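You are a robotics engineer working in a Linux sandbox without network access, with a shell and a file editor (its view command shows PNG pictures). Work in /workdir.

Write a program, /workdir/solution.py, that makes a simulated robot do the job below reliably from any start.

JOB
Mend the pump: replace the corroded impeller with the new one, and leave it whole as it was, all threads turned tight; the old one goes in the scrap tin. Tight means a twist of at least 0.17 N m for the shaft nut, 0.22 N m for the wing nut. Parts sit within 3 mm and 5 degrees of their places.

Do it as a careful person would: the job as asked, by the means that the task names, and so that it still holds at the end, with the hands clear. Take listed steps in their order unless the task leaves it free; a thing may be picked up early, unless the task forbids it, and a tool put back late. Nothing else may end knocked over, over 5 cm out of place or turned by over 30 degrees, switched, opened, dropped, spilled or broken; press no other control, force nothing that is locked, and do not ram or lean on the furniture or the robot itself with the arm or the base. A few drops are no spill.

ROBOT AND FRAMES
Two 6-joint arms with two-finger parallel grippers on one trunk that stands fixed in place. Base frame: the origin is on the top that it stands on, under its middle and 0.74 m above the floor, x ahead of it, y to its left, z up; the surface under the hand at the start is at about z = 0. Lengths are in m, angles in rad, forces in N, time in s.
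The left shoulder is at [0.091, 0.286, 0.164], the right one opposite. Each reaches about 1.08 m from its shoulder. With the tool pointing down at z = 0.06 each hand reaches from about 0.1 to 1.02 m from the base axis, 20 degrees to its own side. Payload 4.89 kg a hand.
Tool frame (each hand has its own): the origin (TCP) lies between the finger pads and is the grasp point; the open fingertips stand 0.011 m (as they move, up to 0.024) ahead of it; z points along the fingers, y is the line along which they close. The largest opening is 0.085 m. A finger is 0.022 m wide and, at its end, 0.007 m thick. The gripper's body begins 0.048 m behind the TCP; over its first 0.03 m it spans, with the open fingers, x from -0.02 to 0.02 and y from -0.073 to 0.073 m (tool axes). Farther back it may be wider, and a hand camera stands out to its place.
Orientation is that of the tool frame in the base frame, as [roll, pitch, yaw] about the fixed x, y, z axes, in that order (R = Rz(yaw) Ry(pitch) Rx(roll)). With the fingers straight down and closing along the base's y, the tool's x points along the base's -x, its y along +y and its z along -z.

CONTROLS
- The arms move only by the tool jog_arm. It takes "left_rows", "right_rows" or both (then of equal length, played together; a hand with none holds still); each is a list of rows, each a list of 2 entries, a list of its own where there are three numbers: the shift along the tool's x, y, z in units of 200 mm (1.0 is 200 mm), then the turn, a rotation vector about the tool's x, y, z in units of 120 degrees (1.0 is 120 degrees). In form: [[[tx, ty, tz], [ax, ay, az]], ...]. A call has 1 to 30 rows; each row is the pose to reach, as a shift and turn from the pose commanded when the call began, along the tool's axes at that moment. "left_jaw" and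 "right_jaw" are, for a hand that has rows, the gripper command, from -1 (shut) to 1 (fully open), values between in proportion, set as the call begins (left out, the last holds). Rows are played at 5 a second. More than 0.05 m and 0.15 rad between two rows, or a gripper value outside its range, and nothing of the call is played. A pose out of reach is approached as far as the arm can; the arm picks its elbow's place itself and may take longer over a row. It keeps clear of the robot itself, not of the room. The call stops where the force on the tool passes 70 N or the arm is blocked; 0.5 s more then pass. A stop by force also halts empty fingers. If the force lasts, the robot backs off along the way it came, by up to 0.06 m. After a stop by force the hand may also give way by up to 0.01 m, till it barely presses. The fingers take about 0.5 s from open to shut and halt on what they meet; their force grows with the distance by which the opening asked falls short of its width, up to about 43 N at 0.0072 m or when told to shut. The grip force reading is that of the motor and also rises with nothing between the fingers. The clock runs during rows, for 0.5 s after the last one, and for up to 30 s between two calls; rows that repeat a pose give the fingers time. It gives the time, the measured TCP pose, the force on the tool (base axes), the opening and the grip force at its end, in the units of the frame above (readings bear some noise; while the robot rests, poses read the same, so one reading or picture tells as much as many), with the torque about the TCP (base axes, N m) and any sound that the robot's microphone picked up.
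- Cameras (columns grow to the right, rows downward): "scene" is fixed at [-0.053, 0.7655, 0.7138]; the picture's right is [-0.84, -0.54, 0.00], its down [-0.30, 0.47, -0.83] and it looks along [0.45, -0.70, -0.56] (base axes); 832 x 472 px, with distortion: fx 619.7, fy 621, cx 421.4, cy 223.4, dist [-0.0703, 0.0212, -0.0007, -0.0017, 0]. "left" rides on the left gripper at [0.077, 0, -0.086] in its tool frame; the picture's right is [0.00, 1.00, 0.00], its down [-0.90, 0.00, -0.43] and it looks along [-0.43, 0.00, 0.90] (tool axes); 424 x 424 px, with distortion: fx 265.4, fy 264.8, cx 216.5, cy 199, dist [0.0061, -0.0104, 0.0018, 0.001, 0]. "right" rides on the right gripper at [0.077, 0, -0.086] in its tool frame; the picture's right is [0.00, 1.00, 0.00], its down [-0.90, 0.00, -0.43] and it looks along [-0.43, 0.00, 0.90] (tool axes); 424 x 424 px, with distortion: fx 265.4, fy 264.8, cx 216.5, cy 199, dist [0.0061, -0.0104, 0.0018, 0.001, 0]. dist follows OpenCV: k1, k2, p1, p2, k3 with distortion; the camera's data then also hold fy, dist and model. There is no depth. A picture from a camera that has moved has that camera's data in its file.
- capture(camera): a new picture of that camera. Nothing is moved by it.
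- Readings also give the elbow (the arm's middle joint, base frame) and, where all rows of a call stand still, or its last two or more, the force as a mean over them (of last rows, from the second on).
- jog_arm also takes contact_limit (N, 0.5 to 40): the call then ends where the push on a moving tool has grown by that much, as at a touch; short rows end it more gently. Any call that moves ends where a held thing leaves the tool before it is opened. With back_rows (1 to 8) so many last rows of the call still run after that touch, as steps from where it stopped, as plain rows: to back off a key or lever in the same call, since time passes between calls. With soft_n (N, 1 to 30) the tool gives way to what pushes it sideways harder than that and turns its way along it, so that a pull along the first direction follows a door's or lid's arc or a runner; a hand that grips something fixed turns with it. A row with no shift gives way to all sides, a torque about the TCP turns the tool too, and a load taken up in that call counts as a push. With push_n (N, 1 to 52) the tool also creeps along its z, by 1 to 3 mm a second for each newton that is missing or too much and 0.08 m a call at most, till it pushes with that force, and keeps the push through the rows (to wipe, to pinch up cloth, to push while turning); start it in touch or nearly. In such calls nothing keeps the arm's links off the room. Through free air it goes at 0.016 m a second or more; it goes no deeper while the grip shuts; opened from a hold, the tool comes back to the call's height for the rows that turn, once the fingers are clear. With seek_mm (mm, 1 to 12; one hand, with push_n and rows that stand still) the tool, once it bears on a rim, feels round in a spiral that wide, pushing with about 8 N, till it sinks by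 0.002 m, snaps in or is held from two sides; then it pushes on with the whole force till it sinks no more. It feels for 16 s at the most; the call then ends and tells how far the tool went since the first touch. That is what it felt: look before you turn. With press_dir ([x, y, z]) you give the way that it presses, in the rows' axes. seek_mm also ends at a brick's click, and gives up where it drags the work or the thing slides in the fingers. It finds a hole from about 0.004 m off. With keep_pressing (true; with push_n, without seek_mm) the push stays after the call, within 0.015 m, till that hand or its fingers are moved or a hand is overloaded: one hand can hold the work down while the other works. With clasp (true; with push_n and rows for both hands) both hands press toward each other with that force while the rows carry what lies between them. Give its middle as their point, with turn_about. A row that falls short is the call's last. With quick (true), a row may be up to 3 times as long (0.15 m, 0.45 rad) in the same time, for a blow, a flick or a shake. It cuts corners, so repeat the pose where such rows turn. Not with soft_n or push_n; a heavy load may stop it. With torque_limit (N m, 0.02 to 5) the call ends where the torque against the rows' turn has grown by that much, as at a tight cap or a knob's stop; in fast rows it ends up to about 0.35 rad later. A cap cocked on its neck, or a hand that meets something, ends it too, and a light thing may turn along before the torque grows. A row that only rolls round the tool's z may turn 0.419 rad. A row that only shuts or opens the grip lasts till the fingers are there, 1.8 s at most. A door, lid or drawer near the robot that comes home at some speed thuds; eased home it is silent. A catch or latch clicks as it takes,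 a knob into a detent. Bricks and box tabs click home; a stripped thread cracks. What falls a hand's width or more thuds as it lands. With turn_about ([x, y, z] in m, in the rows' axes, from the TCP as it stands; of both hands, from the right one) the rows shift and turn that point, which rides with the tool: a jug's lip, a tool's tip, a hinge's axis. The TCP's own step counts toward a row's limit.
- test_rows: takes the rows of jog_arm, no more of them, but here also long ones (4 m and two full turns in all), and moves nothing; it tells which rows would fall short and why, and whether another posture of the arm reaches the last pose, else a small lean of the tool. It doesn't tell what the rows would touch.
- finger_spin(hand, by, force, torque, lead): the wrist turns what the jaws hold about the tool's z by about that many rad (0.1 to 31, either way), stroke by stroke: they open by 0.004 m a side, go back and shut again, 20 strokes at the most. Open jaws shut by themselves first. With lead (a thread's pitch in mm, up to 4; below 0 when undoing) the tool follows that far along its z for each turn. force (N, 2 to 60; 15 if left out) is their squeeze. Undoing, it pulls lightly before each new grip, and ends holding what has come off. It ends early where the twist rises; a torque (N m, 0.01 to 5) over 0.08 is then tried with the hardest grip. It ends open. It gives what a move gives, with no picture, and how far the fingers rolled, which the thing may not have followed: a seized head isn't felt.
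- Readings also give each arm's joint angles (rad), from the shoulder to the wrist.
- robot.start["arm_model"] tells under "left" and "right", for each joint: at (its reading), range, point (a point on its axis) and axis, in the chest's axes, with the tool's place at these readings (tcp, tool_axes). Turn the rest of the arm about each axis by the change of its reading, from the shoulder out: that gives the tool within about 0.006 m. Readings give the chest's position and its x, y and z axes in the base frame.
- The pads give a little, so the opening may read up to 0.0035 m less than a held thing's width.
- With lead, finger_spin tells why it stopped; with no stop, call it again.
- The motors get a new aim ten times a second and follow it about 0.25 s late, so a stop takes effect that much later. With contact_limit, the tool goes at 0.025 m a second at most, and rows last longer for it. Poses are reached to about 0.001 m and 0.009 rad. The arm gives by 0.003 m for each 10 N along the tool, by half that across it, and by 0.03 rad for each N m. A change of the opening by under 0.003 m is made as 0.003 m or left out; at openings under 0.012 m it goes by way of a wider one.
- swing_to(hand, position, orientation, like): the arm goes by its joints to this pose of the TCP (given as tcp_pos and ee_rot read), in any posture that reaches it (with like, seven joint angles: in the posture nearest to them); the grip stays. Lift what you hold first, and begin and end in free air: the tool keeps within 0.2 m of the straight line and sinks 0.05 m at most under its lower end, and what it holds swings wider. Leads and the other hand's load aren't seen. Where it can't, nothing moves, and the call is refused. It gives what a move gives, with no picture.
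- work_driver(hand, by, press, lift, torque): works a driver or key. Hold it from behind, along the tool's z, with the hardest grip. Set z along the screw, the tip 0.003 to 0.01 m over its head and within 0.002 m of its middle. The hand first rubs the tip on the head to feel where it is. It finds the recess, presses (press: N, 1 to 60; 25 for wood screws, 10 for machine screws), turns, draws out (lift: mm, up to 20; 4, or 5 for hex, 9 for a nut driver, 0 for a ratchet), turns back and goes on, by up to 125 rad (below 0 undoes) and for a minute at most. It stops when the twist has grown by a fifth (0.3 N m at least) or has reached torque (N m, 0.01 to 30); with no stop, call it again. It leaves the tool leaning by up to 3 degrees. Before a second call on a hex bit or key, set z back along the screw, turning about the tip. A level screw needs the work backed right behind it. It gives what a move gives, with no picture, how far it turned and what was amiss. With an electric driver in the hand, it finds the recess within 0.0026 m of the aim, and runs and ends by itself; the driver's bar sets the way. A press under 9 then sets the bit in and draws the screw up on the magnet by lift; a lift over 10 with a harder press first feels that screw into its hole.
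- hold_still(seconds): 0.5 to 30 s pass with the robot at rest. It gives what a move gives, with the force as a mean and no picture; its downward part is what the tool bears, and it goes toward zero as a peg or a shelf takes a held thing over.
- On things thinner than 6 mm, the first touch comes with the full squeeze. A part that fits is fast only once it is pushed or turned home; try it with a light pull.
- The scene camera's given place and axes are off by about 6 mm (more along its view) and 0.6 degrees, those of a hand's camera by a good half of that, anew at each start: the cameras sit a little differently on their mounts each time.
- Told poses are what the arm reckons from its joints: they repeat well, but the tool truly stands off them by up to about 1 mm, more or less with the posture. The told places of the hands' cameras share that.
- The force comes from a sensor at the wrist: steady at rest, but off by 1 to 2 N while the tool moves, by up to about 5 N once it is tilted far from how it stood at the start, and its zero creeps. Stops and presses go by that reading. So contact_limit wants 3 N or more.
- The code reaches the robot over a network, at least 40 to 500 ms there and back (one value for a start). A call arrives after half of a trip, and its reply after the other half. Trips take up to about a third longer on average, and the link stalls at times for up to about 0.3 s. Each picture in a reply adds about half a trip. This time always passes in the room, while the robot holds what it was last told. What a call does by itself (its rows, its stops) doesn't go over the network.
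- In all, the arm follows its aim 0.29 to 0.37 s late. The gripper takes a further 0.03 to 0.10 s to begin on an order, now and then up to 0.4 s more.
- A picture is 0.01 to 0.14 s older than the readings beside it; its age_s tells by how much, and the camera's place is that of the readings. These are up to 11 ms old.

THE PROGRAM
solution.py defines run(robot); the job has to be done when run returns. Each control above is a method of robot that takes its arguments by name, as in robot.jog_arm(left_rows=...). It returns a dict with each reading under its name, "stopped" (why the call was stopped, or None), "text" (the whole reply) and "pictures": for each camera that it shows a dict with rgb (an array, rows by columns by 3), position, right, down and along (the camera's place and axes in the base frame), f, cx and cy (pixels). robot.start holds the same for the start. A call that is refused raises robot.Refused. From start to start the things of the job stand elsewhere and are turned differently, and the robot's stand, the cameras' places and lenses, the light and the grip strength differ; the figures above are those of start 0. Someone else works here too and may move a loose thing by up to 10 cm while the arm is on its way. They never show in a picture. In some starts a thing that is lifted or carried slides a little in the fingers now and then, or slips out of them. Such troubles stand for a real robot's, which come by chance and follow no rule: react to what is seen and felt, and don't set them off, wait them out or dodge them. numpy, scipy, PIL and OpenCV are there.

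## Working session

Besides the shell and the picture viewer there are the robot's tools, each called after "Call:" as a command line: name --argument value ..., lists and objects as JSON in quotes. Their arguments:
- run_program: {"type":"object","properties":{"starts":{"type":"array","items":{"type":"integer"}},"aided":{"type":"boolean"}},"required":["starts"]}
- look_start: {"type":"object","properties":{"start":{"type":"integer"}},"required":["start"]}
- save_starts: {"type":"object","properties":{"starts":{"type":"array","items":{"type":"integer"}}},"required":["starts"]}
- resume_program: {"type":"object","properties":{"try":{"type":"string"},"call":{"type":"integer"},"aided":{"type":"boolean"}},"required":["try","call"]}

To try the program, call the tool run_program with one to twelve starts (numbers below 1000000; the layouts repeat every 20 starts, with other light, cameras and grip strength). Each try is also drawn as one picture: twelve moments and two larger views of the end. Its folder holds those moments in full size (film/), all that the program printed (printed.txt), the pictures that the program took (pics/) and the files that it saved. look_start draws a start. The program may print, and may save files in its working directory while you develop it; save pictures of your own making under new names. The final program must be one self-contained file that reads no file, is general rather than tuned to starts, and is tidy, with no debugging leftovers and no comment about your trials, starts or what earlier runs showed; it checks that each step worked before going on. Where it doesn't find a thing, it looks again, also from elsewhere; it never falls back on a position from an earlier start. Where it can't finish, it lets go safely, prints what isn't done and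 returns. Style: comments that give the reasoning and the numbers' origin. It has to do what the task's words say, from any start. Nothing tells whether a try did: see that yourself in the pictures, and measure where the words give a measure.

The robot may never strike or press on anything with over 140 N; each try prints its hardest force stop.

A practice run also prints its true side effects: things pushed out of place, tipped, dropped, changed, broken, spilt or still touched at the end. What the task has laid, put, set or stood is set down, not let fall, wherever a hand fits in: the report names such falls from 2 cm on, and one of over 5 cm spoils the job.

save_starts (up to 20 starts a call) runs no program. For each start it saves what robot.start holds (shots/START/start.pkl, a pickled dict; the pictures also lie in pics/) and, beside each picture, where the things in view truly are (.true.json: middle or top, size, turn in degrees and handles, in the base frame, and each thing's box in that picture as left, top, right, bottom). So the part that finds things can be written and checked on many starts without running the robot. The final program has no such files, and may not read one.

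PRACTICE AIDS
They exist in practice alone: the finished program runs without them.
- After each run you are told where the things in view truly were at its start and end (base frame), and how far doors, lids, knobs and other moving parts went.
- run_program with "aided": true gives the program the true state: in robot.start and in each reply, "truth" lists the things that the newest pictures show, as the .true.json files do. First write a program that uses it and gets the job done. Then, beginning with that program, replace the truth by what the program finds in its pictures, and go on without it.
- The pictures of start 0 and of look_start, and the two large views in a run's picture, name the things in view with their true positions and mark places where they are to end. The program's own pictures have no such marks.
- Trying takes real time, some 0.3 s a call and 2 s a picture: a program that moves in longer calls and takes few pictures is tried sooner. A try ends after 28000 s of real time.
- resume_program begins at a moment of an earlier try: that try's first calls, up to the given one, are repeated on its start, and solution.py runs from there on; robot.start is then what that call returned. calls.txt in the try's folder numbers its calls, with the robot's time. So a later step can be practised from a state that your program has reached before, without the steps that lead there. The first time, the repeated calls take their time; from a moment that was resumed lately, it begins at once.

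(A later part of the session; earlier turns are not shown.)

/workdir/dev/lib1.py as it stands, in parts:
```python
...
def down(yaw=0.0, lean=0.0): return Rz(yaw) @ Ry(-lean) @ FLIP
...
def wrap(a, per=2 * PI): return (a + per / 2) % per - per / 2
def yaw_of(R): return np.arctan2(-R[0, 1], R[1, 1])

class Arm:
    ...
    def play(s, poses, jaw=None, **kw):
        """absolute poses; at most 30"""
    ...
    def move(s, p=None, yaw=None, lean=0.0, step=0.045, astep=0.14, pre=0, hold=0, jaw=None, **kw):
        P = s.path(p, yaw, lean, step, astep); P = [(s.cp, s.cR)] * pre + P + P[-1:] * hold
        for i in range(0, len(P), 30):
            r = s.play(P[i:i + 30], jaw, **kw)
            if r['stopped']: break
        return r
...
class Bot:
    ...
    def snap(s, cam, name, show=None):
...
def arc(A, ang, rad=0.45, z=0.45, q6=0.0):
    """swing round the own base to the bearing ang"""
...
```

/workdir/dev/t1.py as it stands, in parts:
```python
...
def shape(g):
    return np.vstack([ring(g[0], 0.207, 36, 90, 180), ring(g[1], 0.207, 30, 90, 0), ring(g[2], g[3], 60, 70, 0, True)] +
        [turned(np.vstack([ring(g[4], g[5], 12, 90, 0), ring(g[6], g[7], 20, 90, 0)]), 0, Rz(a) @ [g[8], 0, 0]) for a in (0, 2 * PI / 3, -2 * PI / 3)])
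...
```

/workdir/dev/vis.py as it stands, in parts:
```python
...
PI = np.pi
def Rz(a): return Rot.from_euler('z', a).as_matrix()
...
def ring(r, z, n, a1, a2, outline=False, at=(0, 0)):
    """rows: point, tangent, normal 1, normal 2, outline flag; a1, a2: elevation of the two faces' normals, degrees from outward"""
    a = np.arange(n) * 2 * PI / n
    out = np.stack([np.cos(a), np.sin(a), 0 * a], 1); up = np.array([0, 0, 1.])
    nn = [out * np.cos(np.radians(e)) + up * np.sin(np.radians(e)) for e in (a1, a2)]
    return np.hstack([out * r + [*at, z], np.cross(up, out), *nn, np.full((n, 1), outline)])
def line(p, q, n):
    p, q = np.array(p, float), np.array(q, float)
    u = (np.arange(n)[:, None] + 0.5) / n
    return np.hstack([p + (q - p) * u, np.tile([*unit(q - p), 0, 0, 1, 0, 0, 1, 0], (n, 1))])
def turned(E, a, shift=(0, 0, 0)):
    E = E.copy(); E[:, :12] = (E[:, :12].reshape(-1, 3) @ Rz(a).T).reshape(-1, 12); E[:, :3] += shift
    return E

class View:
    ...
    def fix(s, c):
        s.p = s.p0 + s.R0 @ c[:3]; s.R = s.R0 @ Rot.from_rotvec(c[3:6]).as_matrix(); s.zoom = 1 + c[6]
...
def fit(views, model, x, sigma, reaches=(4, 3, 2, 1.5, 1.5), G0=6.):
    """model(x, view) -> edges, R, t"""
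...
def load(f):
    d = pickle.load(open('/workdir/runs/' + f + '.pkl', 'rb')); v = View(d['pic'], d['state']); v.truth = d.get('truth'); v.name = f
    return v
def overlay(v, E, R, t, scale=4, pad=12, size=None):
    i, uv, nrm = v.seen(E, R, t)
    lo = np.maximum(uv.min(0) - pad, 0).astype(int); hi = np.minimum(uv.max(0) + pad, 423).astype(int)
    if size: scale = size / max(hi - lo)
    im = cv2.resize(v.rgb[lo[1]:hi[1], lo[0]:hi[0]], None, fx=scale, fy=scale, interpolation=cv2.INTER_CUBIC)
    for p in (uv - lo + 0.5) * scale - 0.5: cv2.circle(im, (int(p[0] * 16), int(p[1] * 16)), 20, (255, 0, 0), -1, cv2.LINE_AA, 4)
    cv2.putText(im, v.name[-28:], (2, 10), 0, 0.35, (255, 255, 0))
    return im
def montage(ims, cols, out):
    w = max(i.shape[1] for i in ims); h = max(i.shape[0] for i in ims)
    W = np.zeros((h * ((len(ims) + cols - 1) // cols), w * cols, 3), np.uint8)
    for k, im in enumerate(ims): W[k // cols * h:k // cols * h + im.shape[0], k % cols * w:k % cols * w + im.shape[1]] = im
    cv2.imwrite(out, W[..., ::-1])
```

View /workdir/tmp/m1.png

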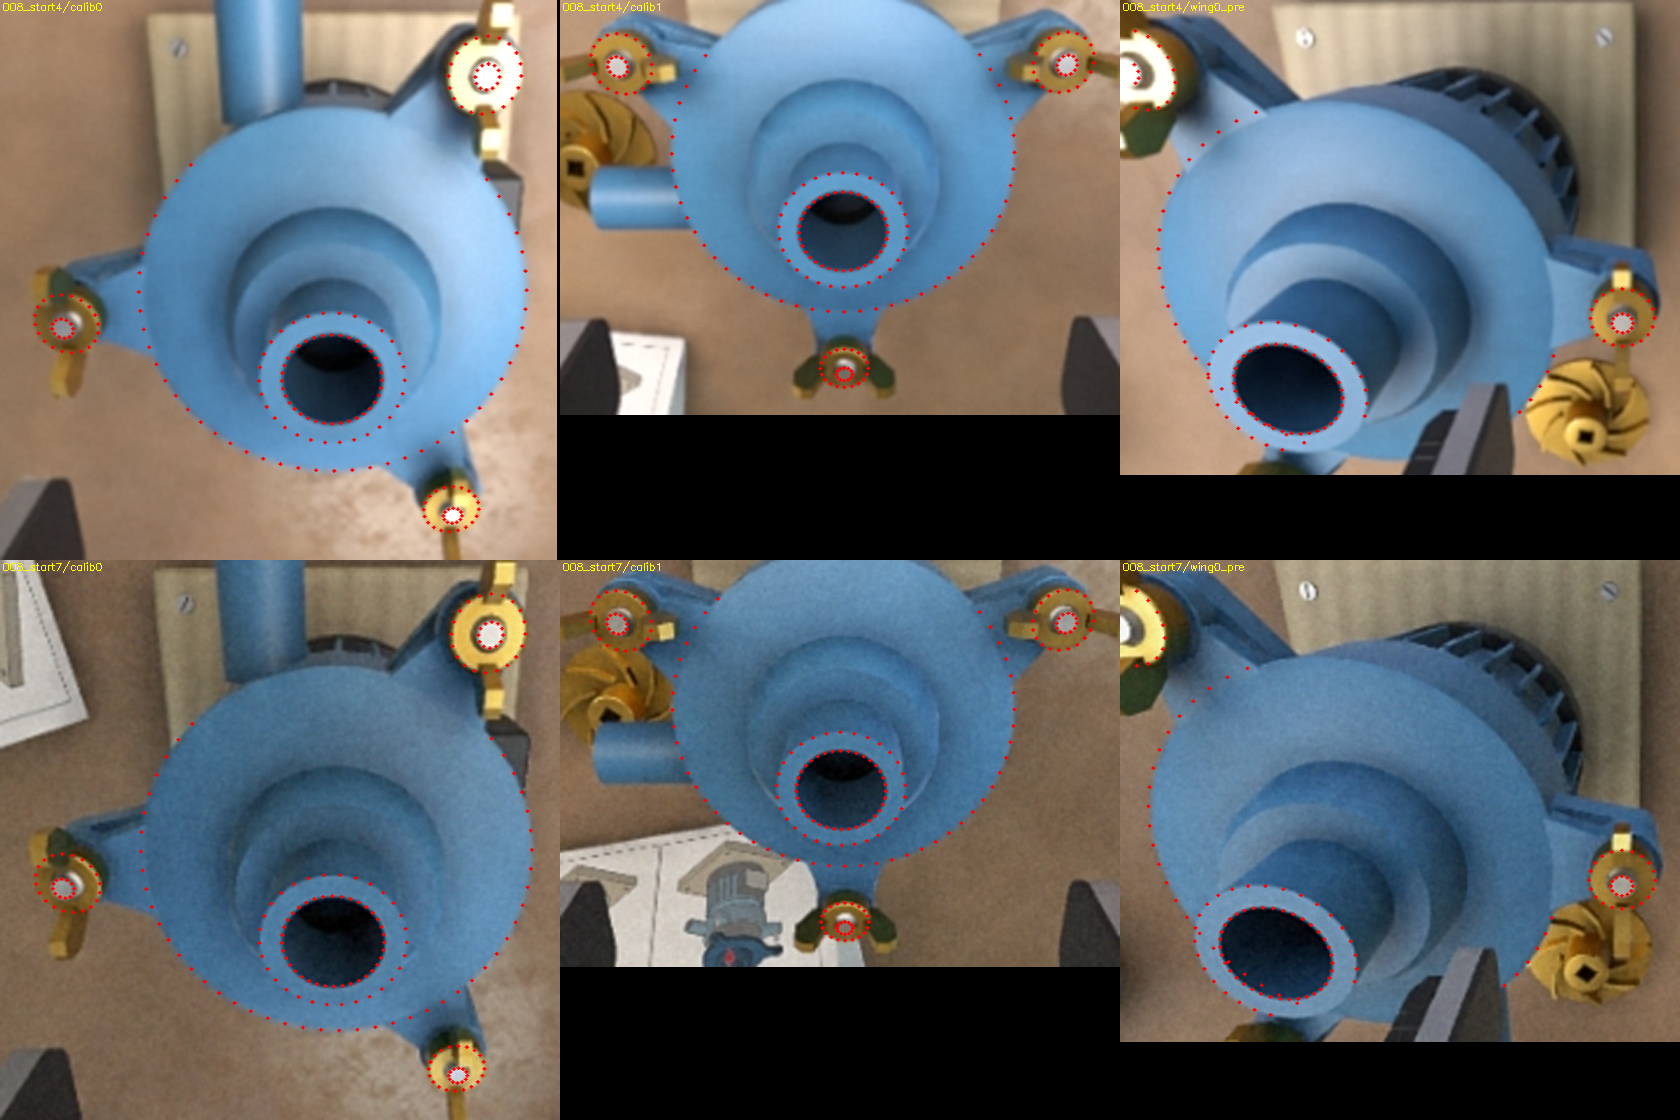

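```bash
cd /workdir/dev && cat > t2.py <<'EOF'
from vis import *
CAL = {0: np.array([-1.4754, 1.5233, -2.8354, -0.6316, 6.4989, 0.4272, 3.2326]) / 1000,
       4: np.array([0.6307, 0.5824, 0.2512, -2.5307, 5.6171, 4.531, 4.6457]) / 1000,
       6: np.array([3.0902, -1.6261, -0.2567, -1.859, 2.9656, 5.4831, 1.8125]) / 1000,
       7: np.array([2.7416, -2.7644, 4.4334, -2.4353, 4.752, -3.9652, 3.2672]) / 1000}
def L(f):
    v = load(f); v.fix(CAL[int(f.split('start')[1].split('/')[0])]); return v
ims = []
def measure(name, files, shape, g0, pose, sg=0.001, syaw=0.03):
    V = [L(f) for f in files]
    def m(x, v): return shape(x[3:]), Rz(x[2]), np.array([x[0], x[1], 0])
    x, q = fit(V, m, [*pose, *g0], [.003, .003, syaw] + [1e-5] * len(g0), (6, 5, 4, 3))
    x, q = fit(V, m, x, [.003, .003, syaw] + [sg] * len(g0), (4, 3, 3, 2, 2, 1.5, 1.5))
    print(name, x[:3], x[3:] * 1000, '%.2f %.2f' % (q['match'], q['rms'])); print('    sd', q['sd'][3:] * 1000)
    ims.extend(overlay(v, *m(x, v), size=420) for v in V[:4])
if __name__ == '__main__':
    def cover(g):
        return np.vstack([ring(0.0118, 0.052, 36, 90, 180), ring(0.017, 0.052, 30, 90, 0), ring(0.056, 0.007, 60, 70, 0, True), ring(g[4], 0.0, 60, -90, 0, True)] +
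            [turned(np.vstack([ring(g[0], g[1], 16, 90, 180), ring(g[2], g[3], 24, 90, 0)[np.r_[0:7, 18:24]] ]), a, Rz(a) @ [0.074, 0, 0]) for a in (0, 2 * PI / 3, -2 * PI / 3)])
    measure('cover', ['010_start0/cover_pre', '010_start0/cover_grip'], cover, [0.004, 0.008, 0.0095, 0.008, 0.056], [0.45, 0.52, 0])
    def diff(g): return np.vstack([ring(g[0], g[1], 60, 80, 0, True), ring(g[2], 0, 60, -90, 0, True), ring(g[3], g[4], 30, 90, 0), ring(g[5], g[4], 30, 90, 180)])
    measure('diff', ['010_start0/diff_pre', '010_start0/diff_grip', '009_start0/diff_put2', '009_start0/diff_put'], diff, [0.047, 0.004, 0.047, 0.021, 0.027, 0.016], [0.5, 0.2, 0])
    def imp(g): return np.vstack([ring(g[0], g[1], 60, 80, 0), ring(g[2], g[3], 30, 90, 0)] + [turned(line([g[4], -g[4], g[3]], [g[4], g[4], g[3]], 6)[1:-1], k * PI / 2) for k in range(4)])
    measure('imp', ['010_start0/new_pre', '010_start0/new_grip'], imp, [0.038, 0.003, 0.013, 0.026, 0.005], [0.265, -0.03, np.radians(20)])
    def nut(g): return np.vstack([ring(g[0], g[1], 36, 30, 0), ring(g[2], g[3], 36, 30, 50, True), ring(g[4], g[5], 36, 50, 70, True)])
    measure('nut', ['010_start0/shaft_pre', '010_start0/shaft_grip', '009_start0/shaft_put', '009_start0/shaft_put2'], nut, [0.012, 0.009, 0.0105, 0.012, 0.007, 0.0148], [0.42, 0.28, 0])
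    def wing(g): return np.vstack([ring(g[0], g[1], 24, 90, 0), ring(g[2], g[1], 14, 90, 180)])
    measure('wing', ['010_start0/wing_pre', '010_start0/wing_grip'], wing, [0.0087, 0.0085, 0.004], [0.34, 0.37, 0])
    montage(ims, 4, '/workdir/tmp/m1.png')
EOF
python t2.py
```

```text
cover [0.4508 0.52   0.0036] [ 4.3538  7.8115 10.5643  7.8001 55.2043] 0.61 0.20
    sd [0.0564 0.1732 0.0795 0.2264 0.1173]
diff [ 0.5006  0.2    -0.0003] [47.0594  5.7192 47.0566 21.0858 26.6983 15.85  ] 0.76 0.20
    sd [0.1003 0.257  0.1343 0.0631 0.2115 0.0444]
imp [ 0.2652 -0.0296  0.3523] [37.8918  3.058  12.8959 25.4519  4.7738] 0.76 0.23
    sd [0.1456 0.5431 0.0752 0.4365 0.0815]
nut [ 0.4213  0.2801 -0.0002] [12.2493 10.8    11.4699 12.4063  7.     14.8   ] 0.75 0.20
    sd [0.0606 0.5025 0.5069 0.6762 1.     1.    ]
wing [ 0.3405  0.3702 -0.    ] [8.9087 9.1154 4.2746] 0.62 0.25
    sd [0.0868 0.6252 0.0923]
```

View /workdir/tmp/m1.png

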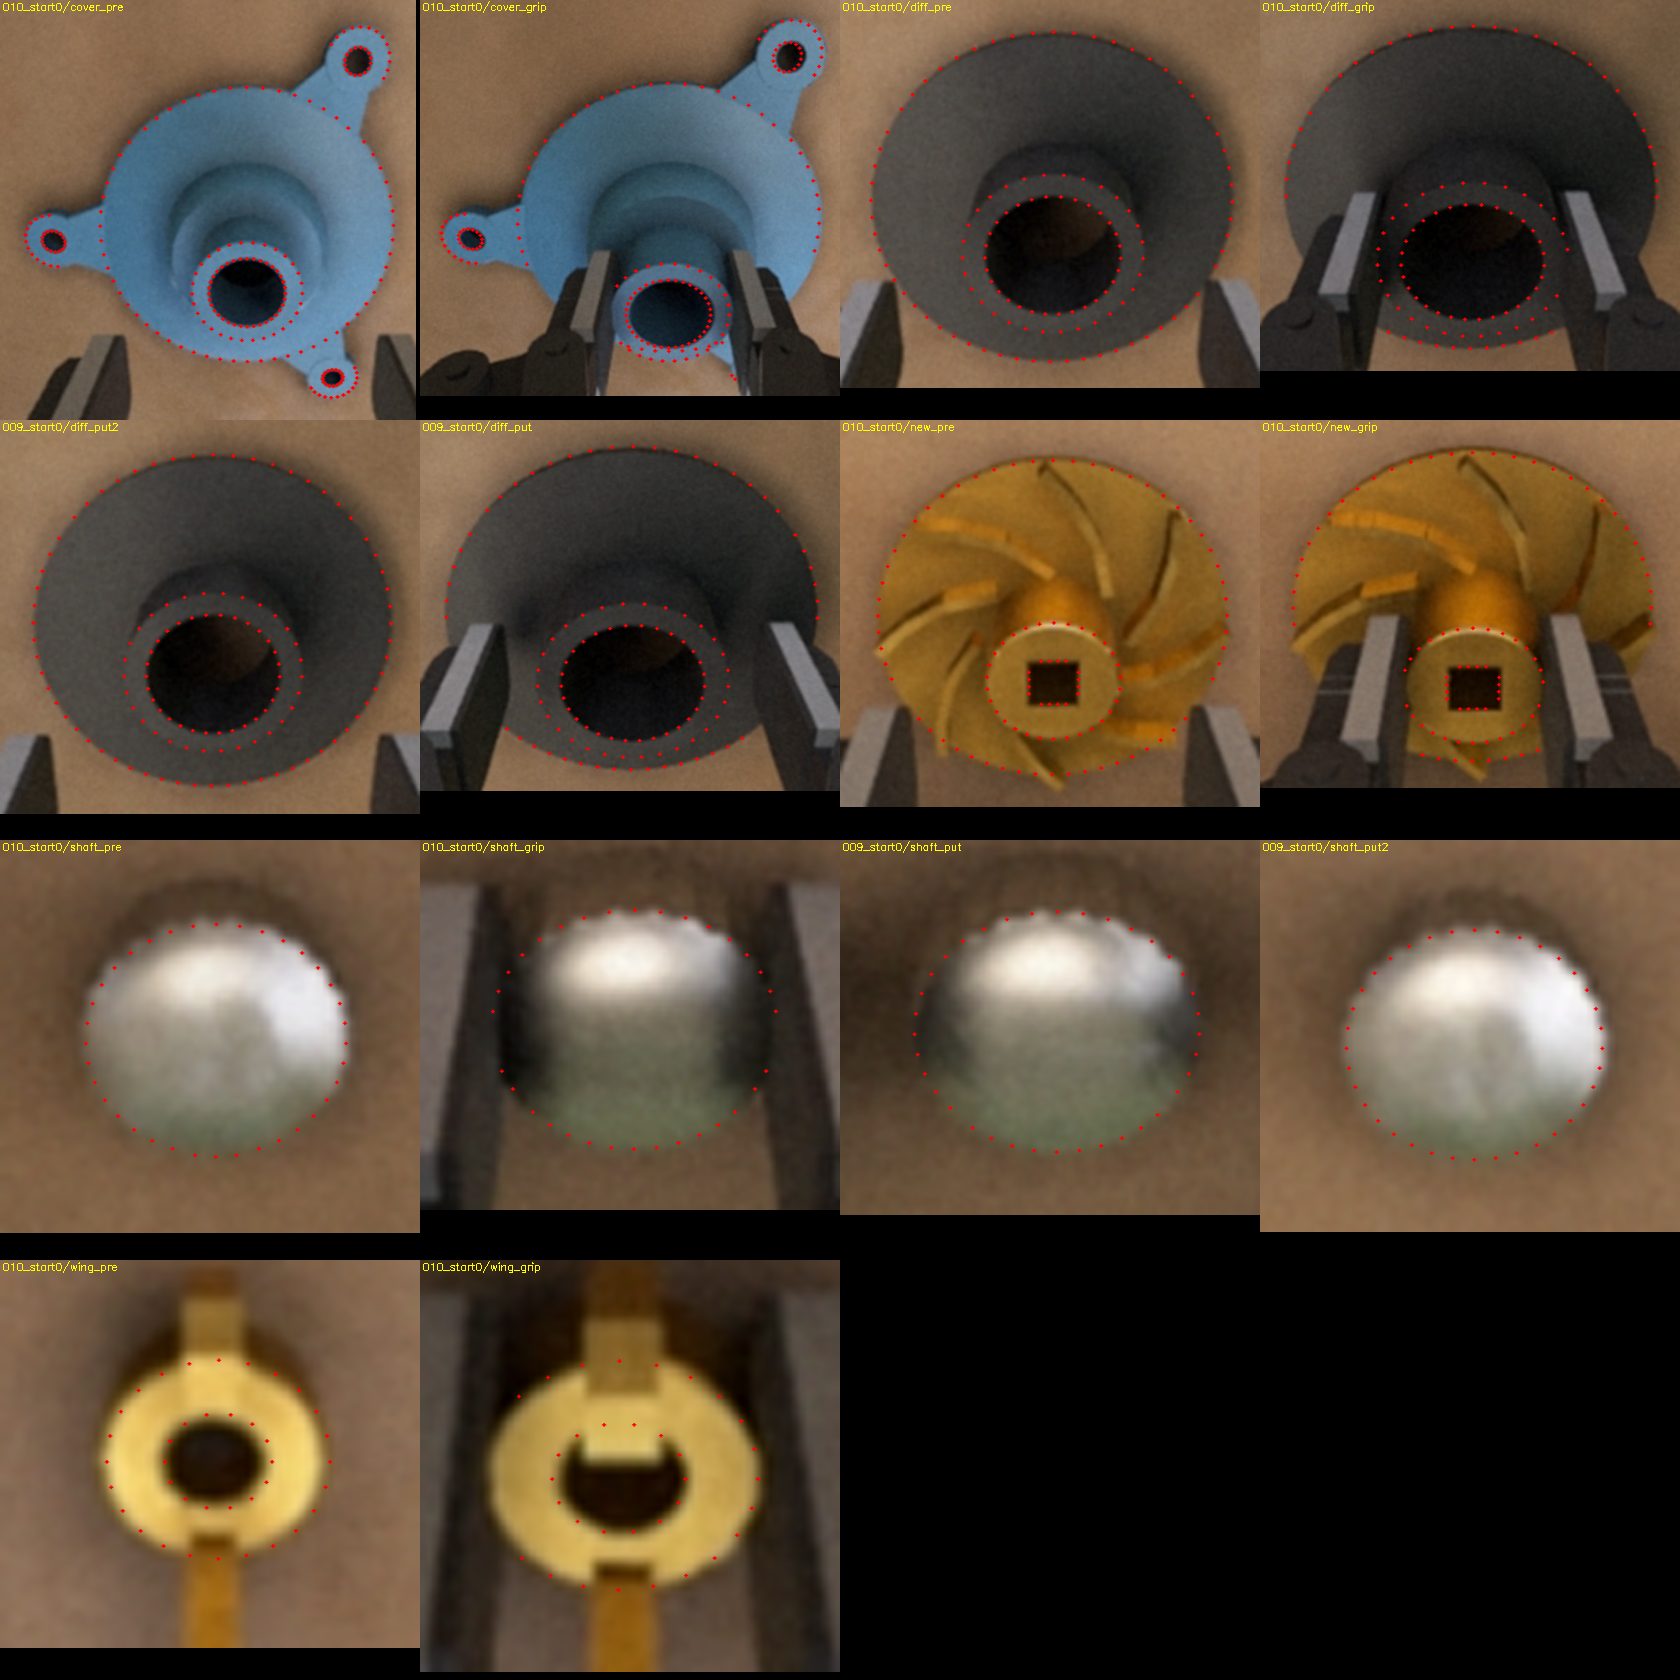

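```bash
cd /workdir && cat > dev/e11.py <<'EOF'
CAM = 'left'
def run(robot):
    b = Bot(robot); A = b.L
    arc(b.Rr, np.radians(-125), 0.42, 0.5)
    c = None
    for i, (x, y, yw) in enumerate([(0.38, 0.12, 0), (0.38, 0.12, PI / 2), (0.36, -0.2, PI / 2), (0.36, -0.2, 0), (0.38, 0.0, -PI / 2), (0.36, -0.15, -PI), (0.22, 0.08, -PI), (0.22, 0.08, -PI / 2), (0.22, 0.08, PI / 2)]):
        A.move([x, y, 0.46], yw, step=0.08, astep=0.3, quick=True, hold=1); r = b.snap(CAM, 'survey%d' % i)
        for t in r['truth']:
            if t['name'] == 'pump cover': c = np.array(t['centre'][:2]) - [0.014, 0]
    for i, yw in enumerate([PI / 2, 0, -PI / 2, -PI]):
        A.move([*c, 0.245], yw, step=0.06, astep=0.3, quick=True, hold=1); b.snap(CAM, 'calib%d' % i)
    for n, yw in [(c, 0.3), (c + [0.074, 0], PI / 2), (c + [-0.037, -0.064], -0.5)]:
        p = np.array([*n, 0.26])
        def err(tag):
            e = (A.p - p) * 1000; print('%-8s' % tag, e, 'rot', np.round(Rot.from_matrix(A.R @ down(yw).T).as_rotvec() * 1000, 1), 'cmd', (A.cp - p) * 1000, '%.1f' % ((A.yaw - yw) * 1000), A.q)
        def corr(dz=0.0):
            q = A.cp - (A.p - p); q[2] = p[2] + dz
            return q, A.yaw - wrap(yaw_of(A.R) - yw)
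        A.move(p + [0, 0, 0.03], yw); A.move(p, hold=1); err('arrive')
        A.move(p, hold=5); err('hold')
        for k in range(4):
            A.move(*corr(), hold=1); err('corr')
        A.move(A.cp - [0, 0, 0.006], step=0.0015, contact_limit=4); err('down')
        for k in range(3):
            q, y = corr(0.008)
            A.play([(q, down(y)), (q, down(y)), (q - [0, 0, 0.004], down(y)), (q - [0, 0, 0.008], down(y)), (q - [0, 0, 0.008], down(y))]); err('updown')
        A.move(A.cp - [0, 0, 0.006], step=0.0015, contact_limit=4); err('down')
EOF
cat dev/lib1.py dev/e11.py > solution.py
```

```text
(no output)
```

Call:
run_program --starts '[20,22,25,27,29,30,31,32,34,36,38,39]' --aided true

```text
start 20: the program ran to its end; ended at 109 s after 63 calls; force stops 0; side effects: none; picture: runs/012_start20/film.png
truly, at the start (base frame, m): new impeller middle [0.264, -0.03, 0.013], turned 110.0 degrees; diffuser plate middle [0.29, 0.15, 0.162], turned -90.0 degrees; pump cover middle [0.304, 0.15, 0.181], turned -90.0 degrees; shaft nut middle [0.29, 0.15, 0.165], turned -90.0 degrees; wing nut middle [0.364, 0.15, 0.174], turned -90.0 degrees; wing nut middle [0.253, 0.214, 0.174], turned -90.0 degrees; wing nut middle [0.253, 0.086, 0.174], turned -90.0 degrees; scrap tin top [0.28, -0.195, 0.004], turned -90.0 degrees; leaflet middle [0.531, -0.176, 0.133], turned -106.0 degrees
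truly, at the end (base frame, m): new impeller middle [0.264, -0.03, 0.013], turned 110.0 degrees; diffuser plate middle [0.29, 0.15, 0.162], turned -90.0 degrees; pump cover middle [0.304, 0.15, 0.181], turned -90.0 degrees; shaft nut middle [0.29, 0.15, 0.165], turned -90.0 degrees; wing nut middle [0.364, 0.15, 0.174], turned -90.0 degrees; wing nut middle [0.253, 0.214, 0.174], turned -90.0 degrees; wing nut middle [0.253, 0.086, 0.174], turned -90.0 degrees; scrap tin top [0.28, -0.195, 0.004], turned -90.0 degrees; scrap tin middle [0.28, -0.195, 0.015], turned -90.0 degrees; leaflet middle [0.531, -0.176, 0.133], turned -106.0 degrees
-0.4 -0.1  0.3] rot [ 0.   1.6 -3.2] cmd [0. 0. 0.] -0.0 [ 0.391 -0.239  0.     2.     1.759  1.571  1.958]
corr     [-0.4 -0.1  0.3] rot [ 0.   1.6 -3.2] cmd [0.4 0.1 0. ] 3.2 [ 0.391 -0.239  0.     2.     1.759  1.571  1.958]
corr     [ 0.8 -0.1  0.4] rot [-0.   1.6  5.8] cmd [0.8 0.2 0. ] 6.4 [ 0.389 -0.237  0.     1.998  1.759  1.571  1.967]
corr     [ 0.  -0.2  0.4] rot [ 0.   1.6 -3.2] cmd [0.  0.3 0. ] 0.6 [ 0.391 -0.239  0.     2.     1.759  1.571  1.958]
corr     [-0.2  0.4  0.4] rot [ 0.   1.6 -3.2] cmd [0.  0.5 0. ] 3.8 [ 0.389 -0.241  0.     2.002  1.759  1.571  1.958]
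down     [ 0.   0.3 -6. ] rot [ 0.   1.6 -3.2] cmd [ 0.   0.5 -6. ] 3.8 [ 0.389 -0.237  0.     2.016  1.777  1.571  1.958]
updown   [-0.5  0.4 -0.1] rot [-0.   1.6  4.8] cmd [0.  0.2 0. ] 7.0 [ 0.389 -0.241  0.     2.002  1.759  1.571  1.967]
updown   [ 0.5 -0.5  0.4] rot [-0.   1.6  4.8] cmd [ 0.5 -0.2  0. ] 2.2 [ 0.391 -0.236  0.     1.998  1.759  1.571  1.967]
updown   [-0.1  0.2  0.2] rot [ 0.   1.6 -3.2] cmd [0.  0.3 0. ] -2.6 [ 0.389 -0.239  0.     2.002  1.759  1.571  1.958]
down     [ 0.   0.1 -5.4] rot [ 0.   1.6 -3.2] cmd [ 0.   0.3 -6. ] -2.6 [ 0.389 -0.236  0.     2.014  1.775  1.571  1.958]
arrive   [-0.4  0.1  0.5] rot [1.5 1.5 2.4] cmd [0. 0. 0.] 0.0 [ 0.693 -0.297  0.     2.04   1.744  1.571  0.194]
hold     [-0.4  0.2  0.5] rot [1.5 1.5 2.4] cmd [0. 0. 0.] 0.0 [ 0.693 -0.297  0.     2.042  1.744  1.571  0.194]
corr     [-0.4  0.2  0.5] rot [1.5 1.5 2.4] cmd [ 0.4 -0.2  0. ] -2.4 [ 0.693 -0.297  0.     2.042  1.744  1.571  0.194]
corr     [0.8 0.3 0.4] rot [ 1.   0.6 -6.6] cmd [ 0.8 -0.4  0. ] -4.8 [ 0.691 -0.295  0.     2.04   1.744  1.571  0.183]
corr     [-0.5 -1.2  0.5] rot [1.3 1.6 2.4] cmd [ 0.  -0.7  0. ] 1.8 [ 0.695 -0.295  0.     2.04   1.744  1.571  0.197]
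corr     [0.6 0.6 0.3] rot [1.3 1.6 2.4] cmd [0.5 0.5 0. ] -0.6 [ 0.689 -0.297  0.     2.042  1.744  1.571  0.192]
down     [ 0.3  0.4 -5.9] rot [1.3 1.6 2.4] cmd [ 0.5  0.5 -6. ] -0.6 [ 0.689 -0.293  0.     2.056  1.759  1.571  0.192]
updown   [-0.8  0.4  0.5] rot [ 0.6  1.9 -5.6] cmd [0.2 0.1 0. ] -3.0 [ 0.691 -0.298  0.     2.042  1.742  1.571  0.185]
updown   [ 0.6 -0.5  0.3] rot [1.3 1.6 2.4] cmd [ 1.  -0.3  0. ] 2.6 [ 0.693 -0.295  0.     2.04   1.744  1.571  0.194]
updown   [0.1 0.3 0.3] rot [1.3 1.6 2.4] cmd [0.4 0.2 0. ] 0.2 [ 0.691 -0.297  0.     2.042  1.744  1.571  0.192]
down     [ 0.1  0.6 -5.7] rot [1.3 1.6 2.4] cmd [ 0.4  0.2 -6. ] 0.2 [ 0.691 -0.293  0.     2.056  1.759  1.571  0.192]

start 22: the program ran to its end; ended at 99 s after 63 calls; force stops 0; side effects: none; picture: runs/012_start22/film.png
truly, at the start (base frame, m): new impeller middle [0.203, 0.095, 0.013], turned 154.0 degrees; diffuser plate middle [0.34, 0.1, 0.162], turned -90.0 degrees; pump cover middle [0.354, 0.1, 0.181], turned -90.0 degrees; shaft nut middle [0.34, 0.1, 0.165], turned -90.0 degrees; wing nut middle [0.414, 0.1, 0.174], turned -90.0 degrees; wing nut middle [0.303, 0.164, 0.174], turned -90.0 degrees; wing nut middle [0.303, 0.036, 0.174], turned -90.0 degrees; scrap tin top [0.227, -0.069, 0.004], turned -75.0 degrees
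truly, at the end (base frame, m): new impeller middle [0.203, 0.095, 0.013], turned 154.0 degrees; diffuser plate middle [0.34, 0.1, 0.162], turned -90.0 degrees; pump cover middle [0.354, 0.1, 0.181], turned -90.0 degrees; shaft nut middle [0.34, 0.1, 0.165], turned -90.0 degrees; wing nut middle [0.414, 0.1, 0.174], turned -90.0 degrees; wing nut middle [0.303, 0.164, 0.174], turned -90.0 degrees; wing nut middle [0.303, 0.036, 0.174], turned -90.0 degrees; scrap tin top [0.227, -0.069, 0.004], turned -75.0 degrees; scrap tin middle [0.227, -0.069, 0.015], turned -75.0 degrees; leaflet middle [0.59, -0.109, 0.133], turned -89.0 degrees
   [0.3 0.  0.6] rot [-0.  -0.6 -1.2] cmd [0. 0. 0.] -0.0 [ 0.45  -0.058  0.     1.85   1.792  1.571  2.019]
corr     [0.3 0.  0.6] rot [-0.  -0.6 -1.2] cmd [-0.3  0.   0. ] 1.2 [ 0.45  -0.058  0.     1.85   1.792  1.571  2.019]
corr     [-0.6 -0.9  0.6] rot [-0.  -0.6 -1.2] cmd [-0.6  0.   0. ] 2.4 [ 0.452 -0.058  0.     1.85   1.792  1.571  2.021]
corr     [0.  0.1 0.2] rot [-0.  -0.6 -1.2] cmd [-0.   0.9  0. ] 3.6 [ 0.45  -0.058  0.     1.85   1.792  1.571  2.019]
corr     [-0.1  0.   0.1] rot [ 0.  -0.4  6.8] cmd [-0.   0.8  0. ] 4.8 [ 0.45  -0.058  0.     1.85   1.792  1.571  2.028]
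down     [ 0.4 -0.2 -5.6] rot [ 0.  -0.4  6.8] cmd [-0.   0.8 -6. ] 4.8 [ 0.45  -0.054  0.     1.862  1.808  1.571  2.028]
updown   [-0.9  0.5  0.3] rot [-0.  -0.6 -2.2] cmd [-0.4  1.   0. ] -2.0 [ 0.45  -0.059  0.     1.852  1.792  1.571  2.019]
updown   [ 0.2 -0.2  0. ] rot [-0.  -0.6 -2.2] cmd [0.5 0.5 0. ] 0.2 [ 0.45  -0.058  0.     1.85   1.792  1.571  2.019]
updown   [-0.2  0.5 -0.3] rot [-0.  -0.6 -2.2] cmd [0.3 0.7 0. ] 2.4 [ 0.449 -0.059  0.     1.852  1.794  1.571  2.018]
down     [ 0.3  0.2 -5.8] rot [-0.  -0.6 -2.2] cmd [ 0.3  0.7 -6. ] 2.4 [ 0.449 -0.056  0.     1.864  1.808  1.571  2.018]
arrive   [-0.2 -0.1  0.6] rot [2.8 1.9 0.4] cmd [0. 0. 0.] -0.0 [ 0.709 -0.113  0.     1.897  1.782  1.573  0.209]
hold     [-0.3 -0.1  0.7] rot [2.8 1.9 0.4] cmd [0. 0. 0.] -0.0 [ 0.709 -0.113  0.     1.897  1.782  1.573  0.209]
corr     [-0.3 -0.1  0.7] rot [2.8 1.9 0.4] cmd [0.3 0.1 0. ] -0.4 [ 0.709 -0.113  0.     1.897  1.782  1.573  0.209]
corr     [-0.3 -0.1  0.7] rot [2.8 1.9 0.4] cmd [0.6 0.2 0. ] -0.8 [ 0.709 -0.113  0.     1.897  1.782  1.573  0.209]
corr     [ 0.5 -0.5  0.4] rot [2.8 1.9 0.4] cmd [0.9 0.3 0. ] -1.2 [ 0.709 -0.11   0.     1.895  1.782  1.573  0.209]
corr     [0.2 0.7 0.6] rot [2.8 1.9 0.4] cmd [0.4 0.8 0. ] -1.6 [ 0.707 -0.113  0.     1.899  1.782  1.573  0.206]
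down     [-0.3  0.8 -5.3] rot [2.8 1.9 0.4] cmd [ 0.4  0.8 -6. ] -1.6 [ 0.707 -0.112  0.     1.913  1.798  1.573  0.208]
updown   [ 0.6 -0.4  0.6] rot [2.8 1.9 0.4] cmd [0.7 0.  0. ] -2.0 [ 0.709 -0.112  0.     1.897  1.782  1.573  0.209]
updown   [-0.6 -0.   0.5] rot [2.8 1.9 0.4] cmd [0.1 0.4 0. ] -2.4 [ 0.709 -0.113  0.     1.899  1.782  1.573  0.209]
updown   [ 0.1 -0.   0.4] rot [2.8 1.9 0.4] cmd [0.7 0.4 0. ] -2.8 [ 0.709 -0.112  0.     1.897  1.782  1.573  0.209]
down     [-0.3 -0.  -5.7] rot [2.8 1.9 0.4] cmd [ 0.7  0.4 -6. ] -2.8 [ 0.709 -0.11   0.     1.911  1.798  1.573  0.209]

start 25: the program ran to its end; ended at 94 s after 63 calls; force stops 0; side effects: none; picture: runs/012_start25/film.png
truly, at the start (base frame, m): new impeller middle [0.203, 0.252, 0.013], turned -41.0 degrees; diffuser plate middle [0.24, 0.1, 0.162], turned -90.0 degrees; pump cover middle [0.254, 0.1, 0.181], turned -90.0 degrees; wing nut middle [0.314, 0.1, 0.174], turned -90.0 degrees; wing nut middle [0.203, 0.164, 0.174], turned -90.0 degrees; wing nut middle [0.203, 0.036, 0.174], turned -90.0 degrees; scrap tin top [0.289, -0.088, 0.004], turned -35.0 degrees; leaflet middle [0.504, -0.194, 0.133], turned -87.0 degrees; scrap tin middle [0.289, -0.088, 0.015], turned -35.0 degrees
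truly, at the end (base frame, m): new impeller middle [0.203, 0.252, 0.013], turned -41.0 degrees; diffuser plate middle [0.24, 0.1, 0.162], turned -90.0 degrees; pump cover middle [0.254, 0.1, 0.181], turned -90.0 degrees; shaft nut middle [0.24, 0.1, 0.165], turned -90.0 degrees; wing nut middle [0.314, 0.1, 0.174], turned -90.0 degrees; wing nut middle [0.203, 0.164, 0.174], turned -90.0 degrees; wing nut middle [0.203, 0.036, 0.174], turned -90.0 degrees; scrap tin top [0.289, -0.088, 0.004], turned -35.0 degrees; scrap tin middle [0.289, -0.088, 0.015], turned -35.0 degrees; leaflet middle [0.504, -0.194, 0.133], turned -87.0 degrees
lt: [0.045, 1.124]']
updown   [ 0.  -0.4  0.3] rot [-4.   3.6  1.8] cmd [-0.3 -0.3  0. ] 0.1 [ 0.564 -0.236  0.     1.998  1.763  1.566  2.136]
   TEXT ['head pan, tilt: [0.045, 1.124]']
updown   [-0.1  0.4  0.1] rot [-4.   3.6  1.8] cmd [-0.3  0.1  0. ] -1.7 [ 0.562 -0.236  0.     2.     1.763  1.566  2.135]
   TEXT ['head pan, tilt: [0.045, 1.124]']
updown   [-0.1 -0.4  0. ] rot [-4.   3.6  1.8] cmd [-0.2 -0.3  0. ] -3.5 [ 0.564 -0.234  0.     1.998  1.763  1.566  2.136]
   TEXT ['head pan, tilt: [0.045, 1.124]']
down     [ 0.  -0.4 -5.5] rot [-4.   1.6  1.8] cmd [-0.2 -0.3 -6. ] -3.5 [ 0.564 -0.232  0.     2.011  1.778  1.566  2.136]
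   TEXT ['head pan, tilt: [0.045, 1.124]']
   TEXT ['head pan, tilt: [0.045, 1.124]']
arrive   [ 0.5 -0.4  0.7] rot [-2.4 -1.   2.4] cmd [0. 0. 0.] 0.0 [ 0.88  -0.232  0.     1.995  1.765  1.569  0.382]
   TEXT ['head pan, tilt: [0.045, 1.124]']
hold     [ 0.5 -0.4  0.8] rot [-2.4 -1.   2.4] cmd [0. 0. 0.] 0.0 [ 0.88  -0.232  0.     1.995  1.765  1.569  0.382]
   TEXT ['head pan, tilt: [0.045, 1.124]']
corr     [-0.5  0.7  0.7] rot [-2.4 -1.   2.4] cmd [-0.5  0.4  0. ] -2.4 [ 0.88  -0.236  0.     1.998  1.765  1.569  0.382]
   TEXT ['head pan, tilt: [0.045, 1.124]']
corr     [-0.4 -0.5  0.7] rot [-2.4 -1.  -5.6] cmd [-0.  -0.3  0. ] -4.8 [ 0.881 -0.232  0.     1.995  1.766  1.569  0.375]
   TEXT ['head pan, tilt: [0.045, 1.124]']
corr     [ 0.5 -0.3  0.9] rot [-2.4 -1.   3.4] cmd [0.4 0.2 0. ] 0.8 [ 0.88  -0.232  0.     1.995  1.766  1.569  0.382]
   TEXT ['head pan, tilt: [0.045, 1.124]']
corr     [-0.3  0.5  0.6] rot [-2.4 -1.   3.4] cmd [-0.1  0.5  0. ] -2.6 [ 0.88  -0.234  0.     1.997  1.765  1.569  0.382]
   TEXT ['head pan, tilt: [0.045, 1.124]']
down     [-0.3  0.3 -5.8] rot [-2.4 -1.   3.4] cmd [-0.1  0.5 -6. ] -2.6 [ 0.88  -0.23   0.     2.011  1.782  1.569  0.382]
   TEXT ['head pan, tilt: [0.045, 1.124]']
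updown   [-0.3  0.2  1. ] rot [-2.4 -1.  -6.6] cmd [0.2 0.2 0. ] -6.0 [ 0.88  -0.234  0.     1.997  1.765  1.569  0.374]
   TEXT ['head pan, tilt: [0.045, 1.124]']
updown   [ 1.1 -0.   0.8] rot [-1.9 -0.1  2.4] cmd [0.5 0.  0. ] 0.6 [ 0.878 -0.232  0.     1.995  1.765  1.569  0.38 ]
   TEXT ['head pan, tilt: [0.045, 1.124]']
updown   [-0.1 -0.4  0.6] rot [-1.9 -0.1  2.4] cmd [-0.6  0.   0. ] -1.8 [ 0.881 -0.232  0.     1.997  1.765  1.569  0.384]
   TEXT ['head pan, tilt: [0.045, 1.124]']
down     [ 0.  -0.4 -5.2] rot [-1.9 -0.1  2.4] cmd [-0.6  0.  -6. ] -1.8 [ 0.881 -0.229  0.     2.009  1.782  1.569  0.384]

start 27: the program ran to its end; ended at 109 s after 63 calls; force stops 0; side effects: none; picture: runs/012_start27/film.png
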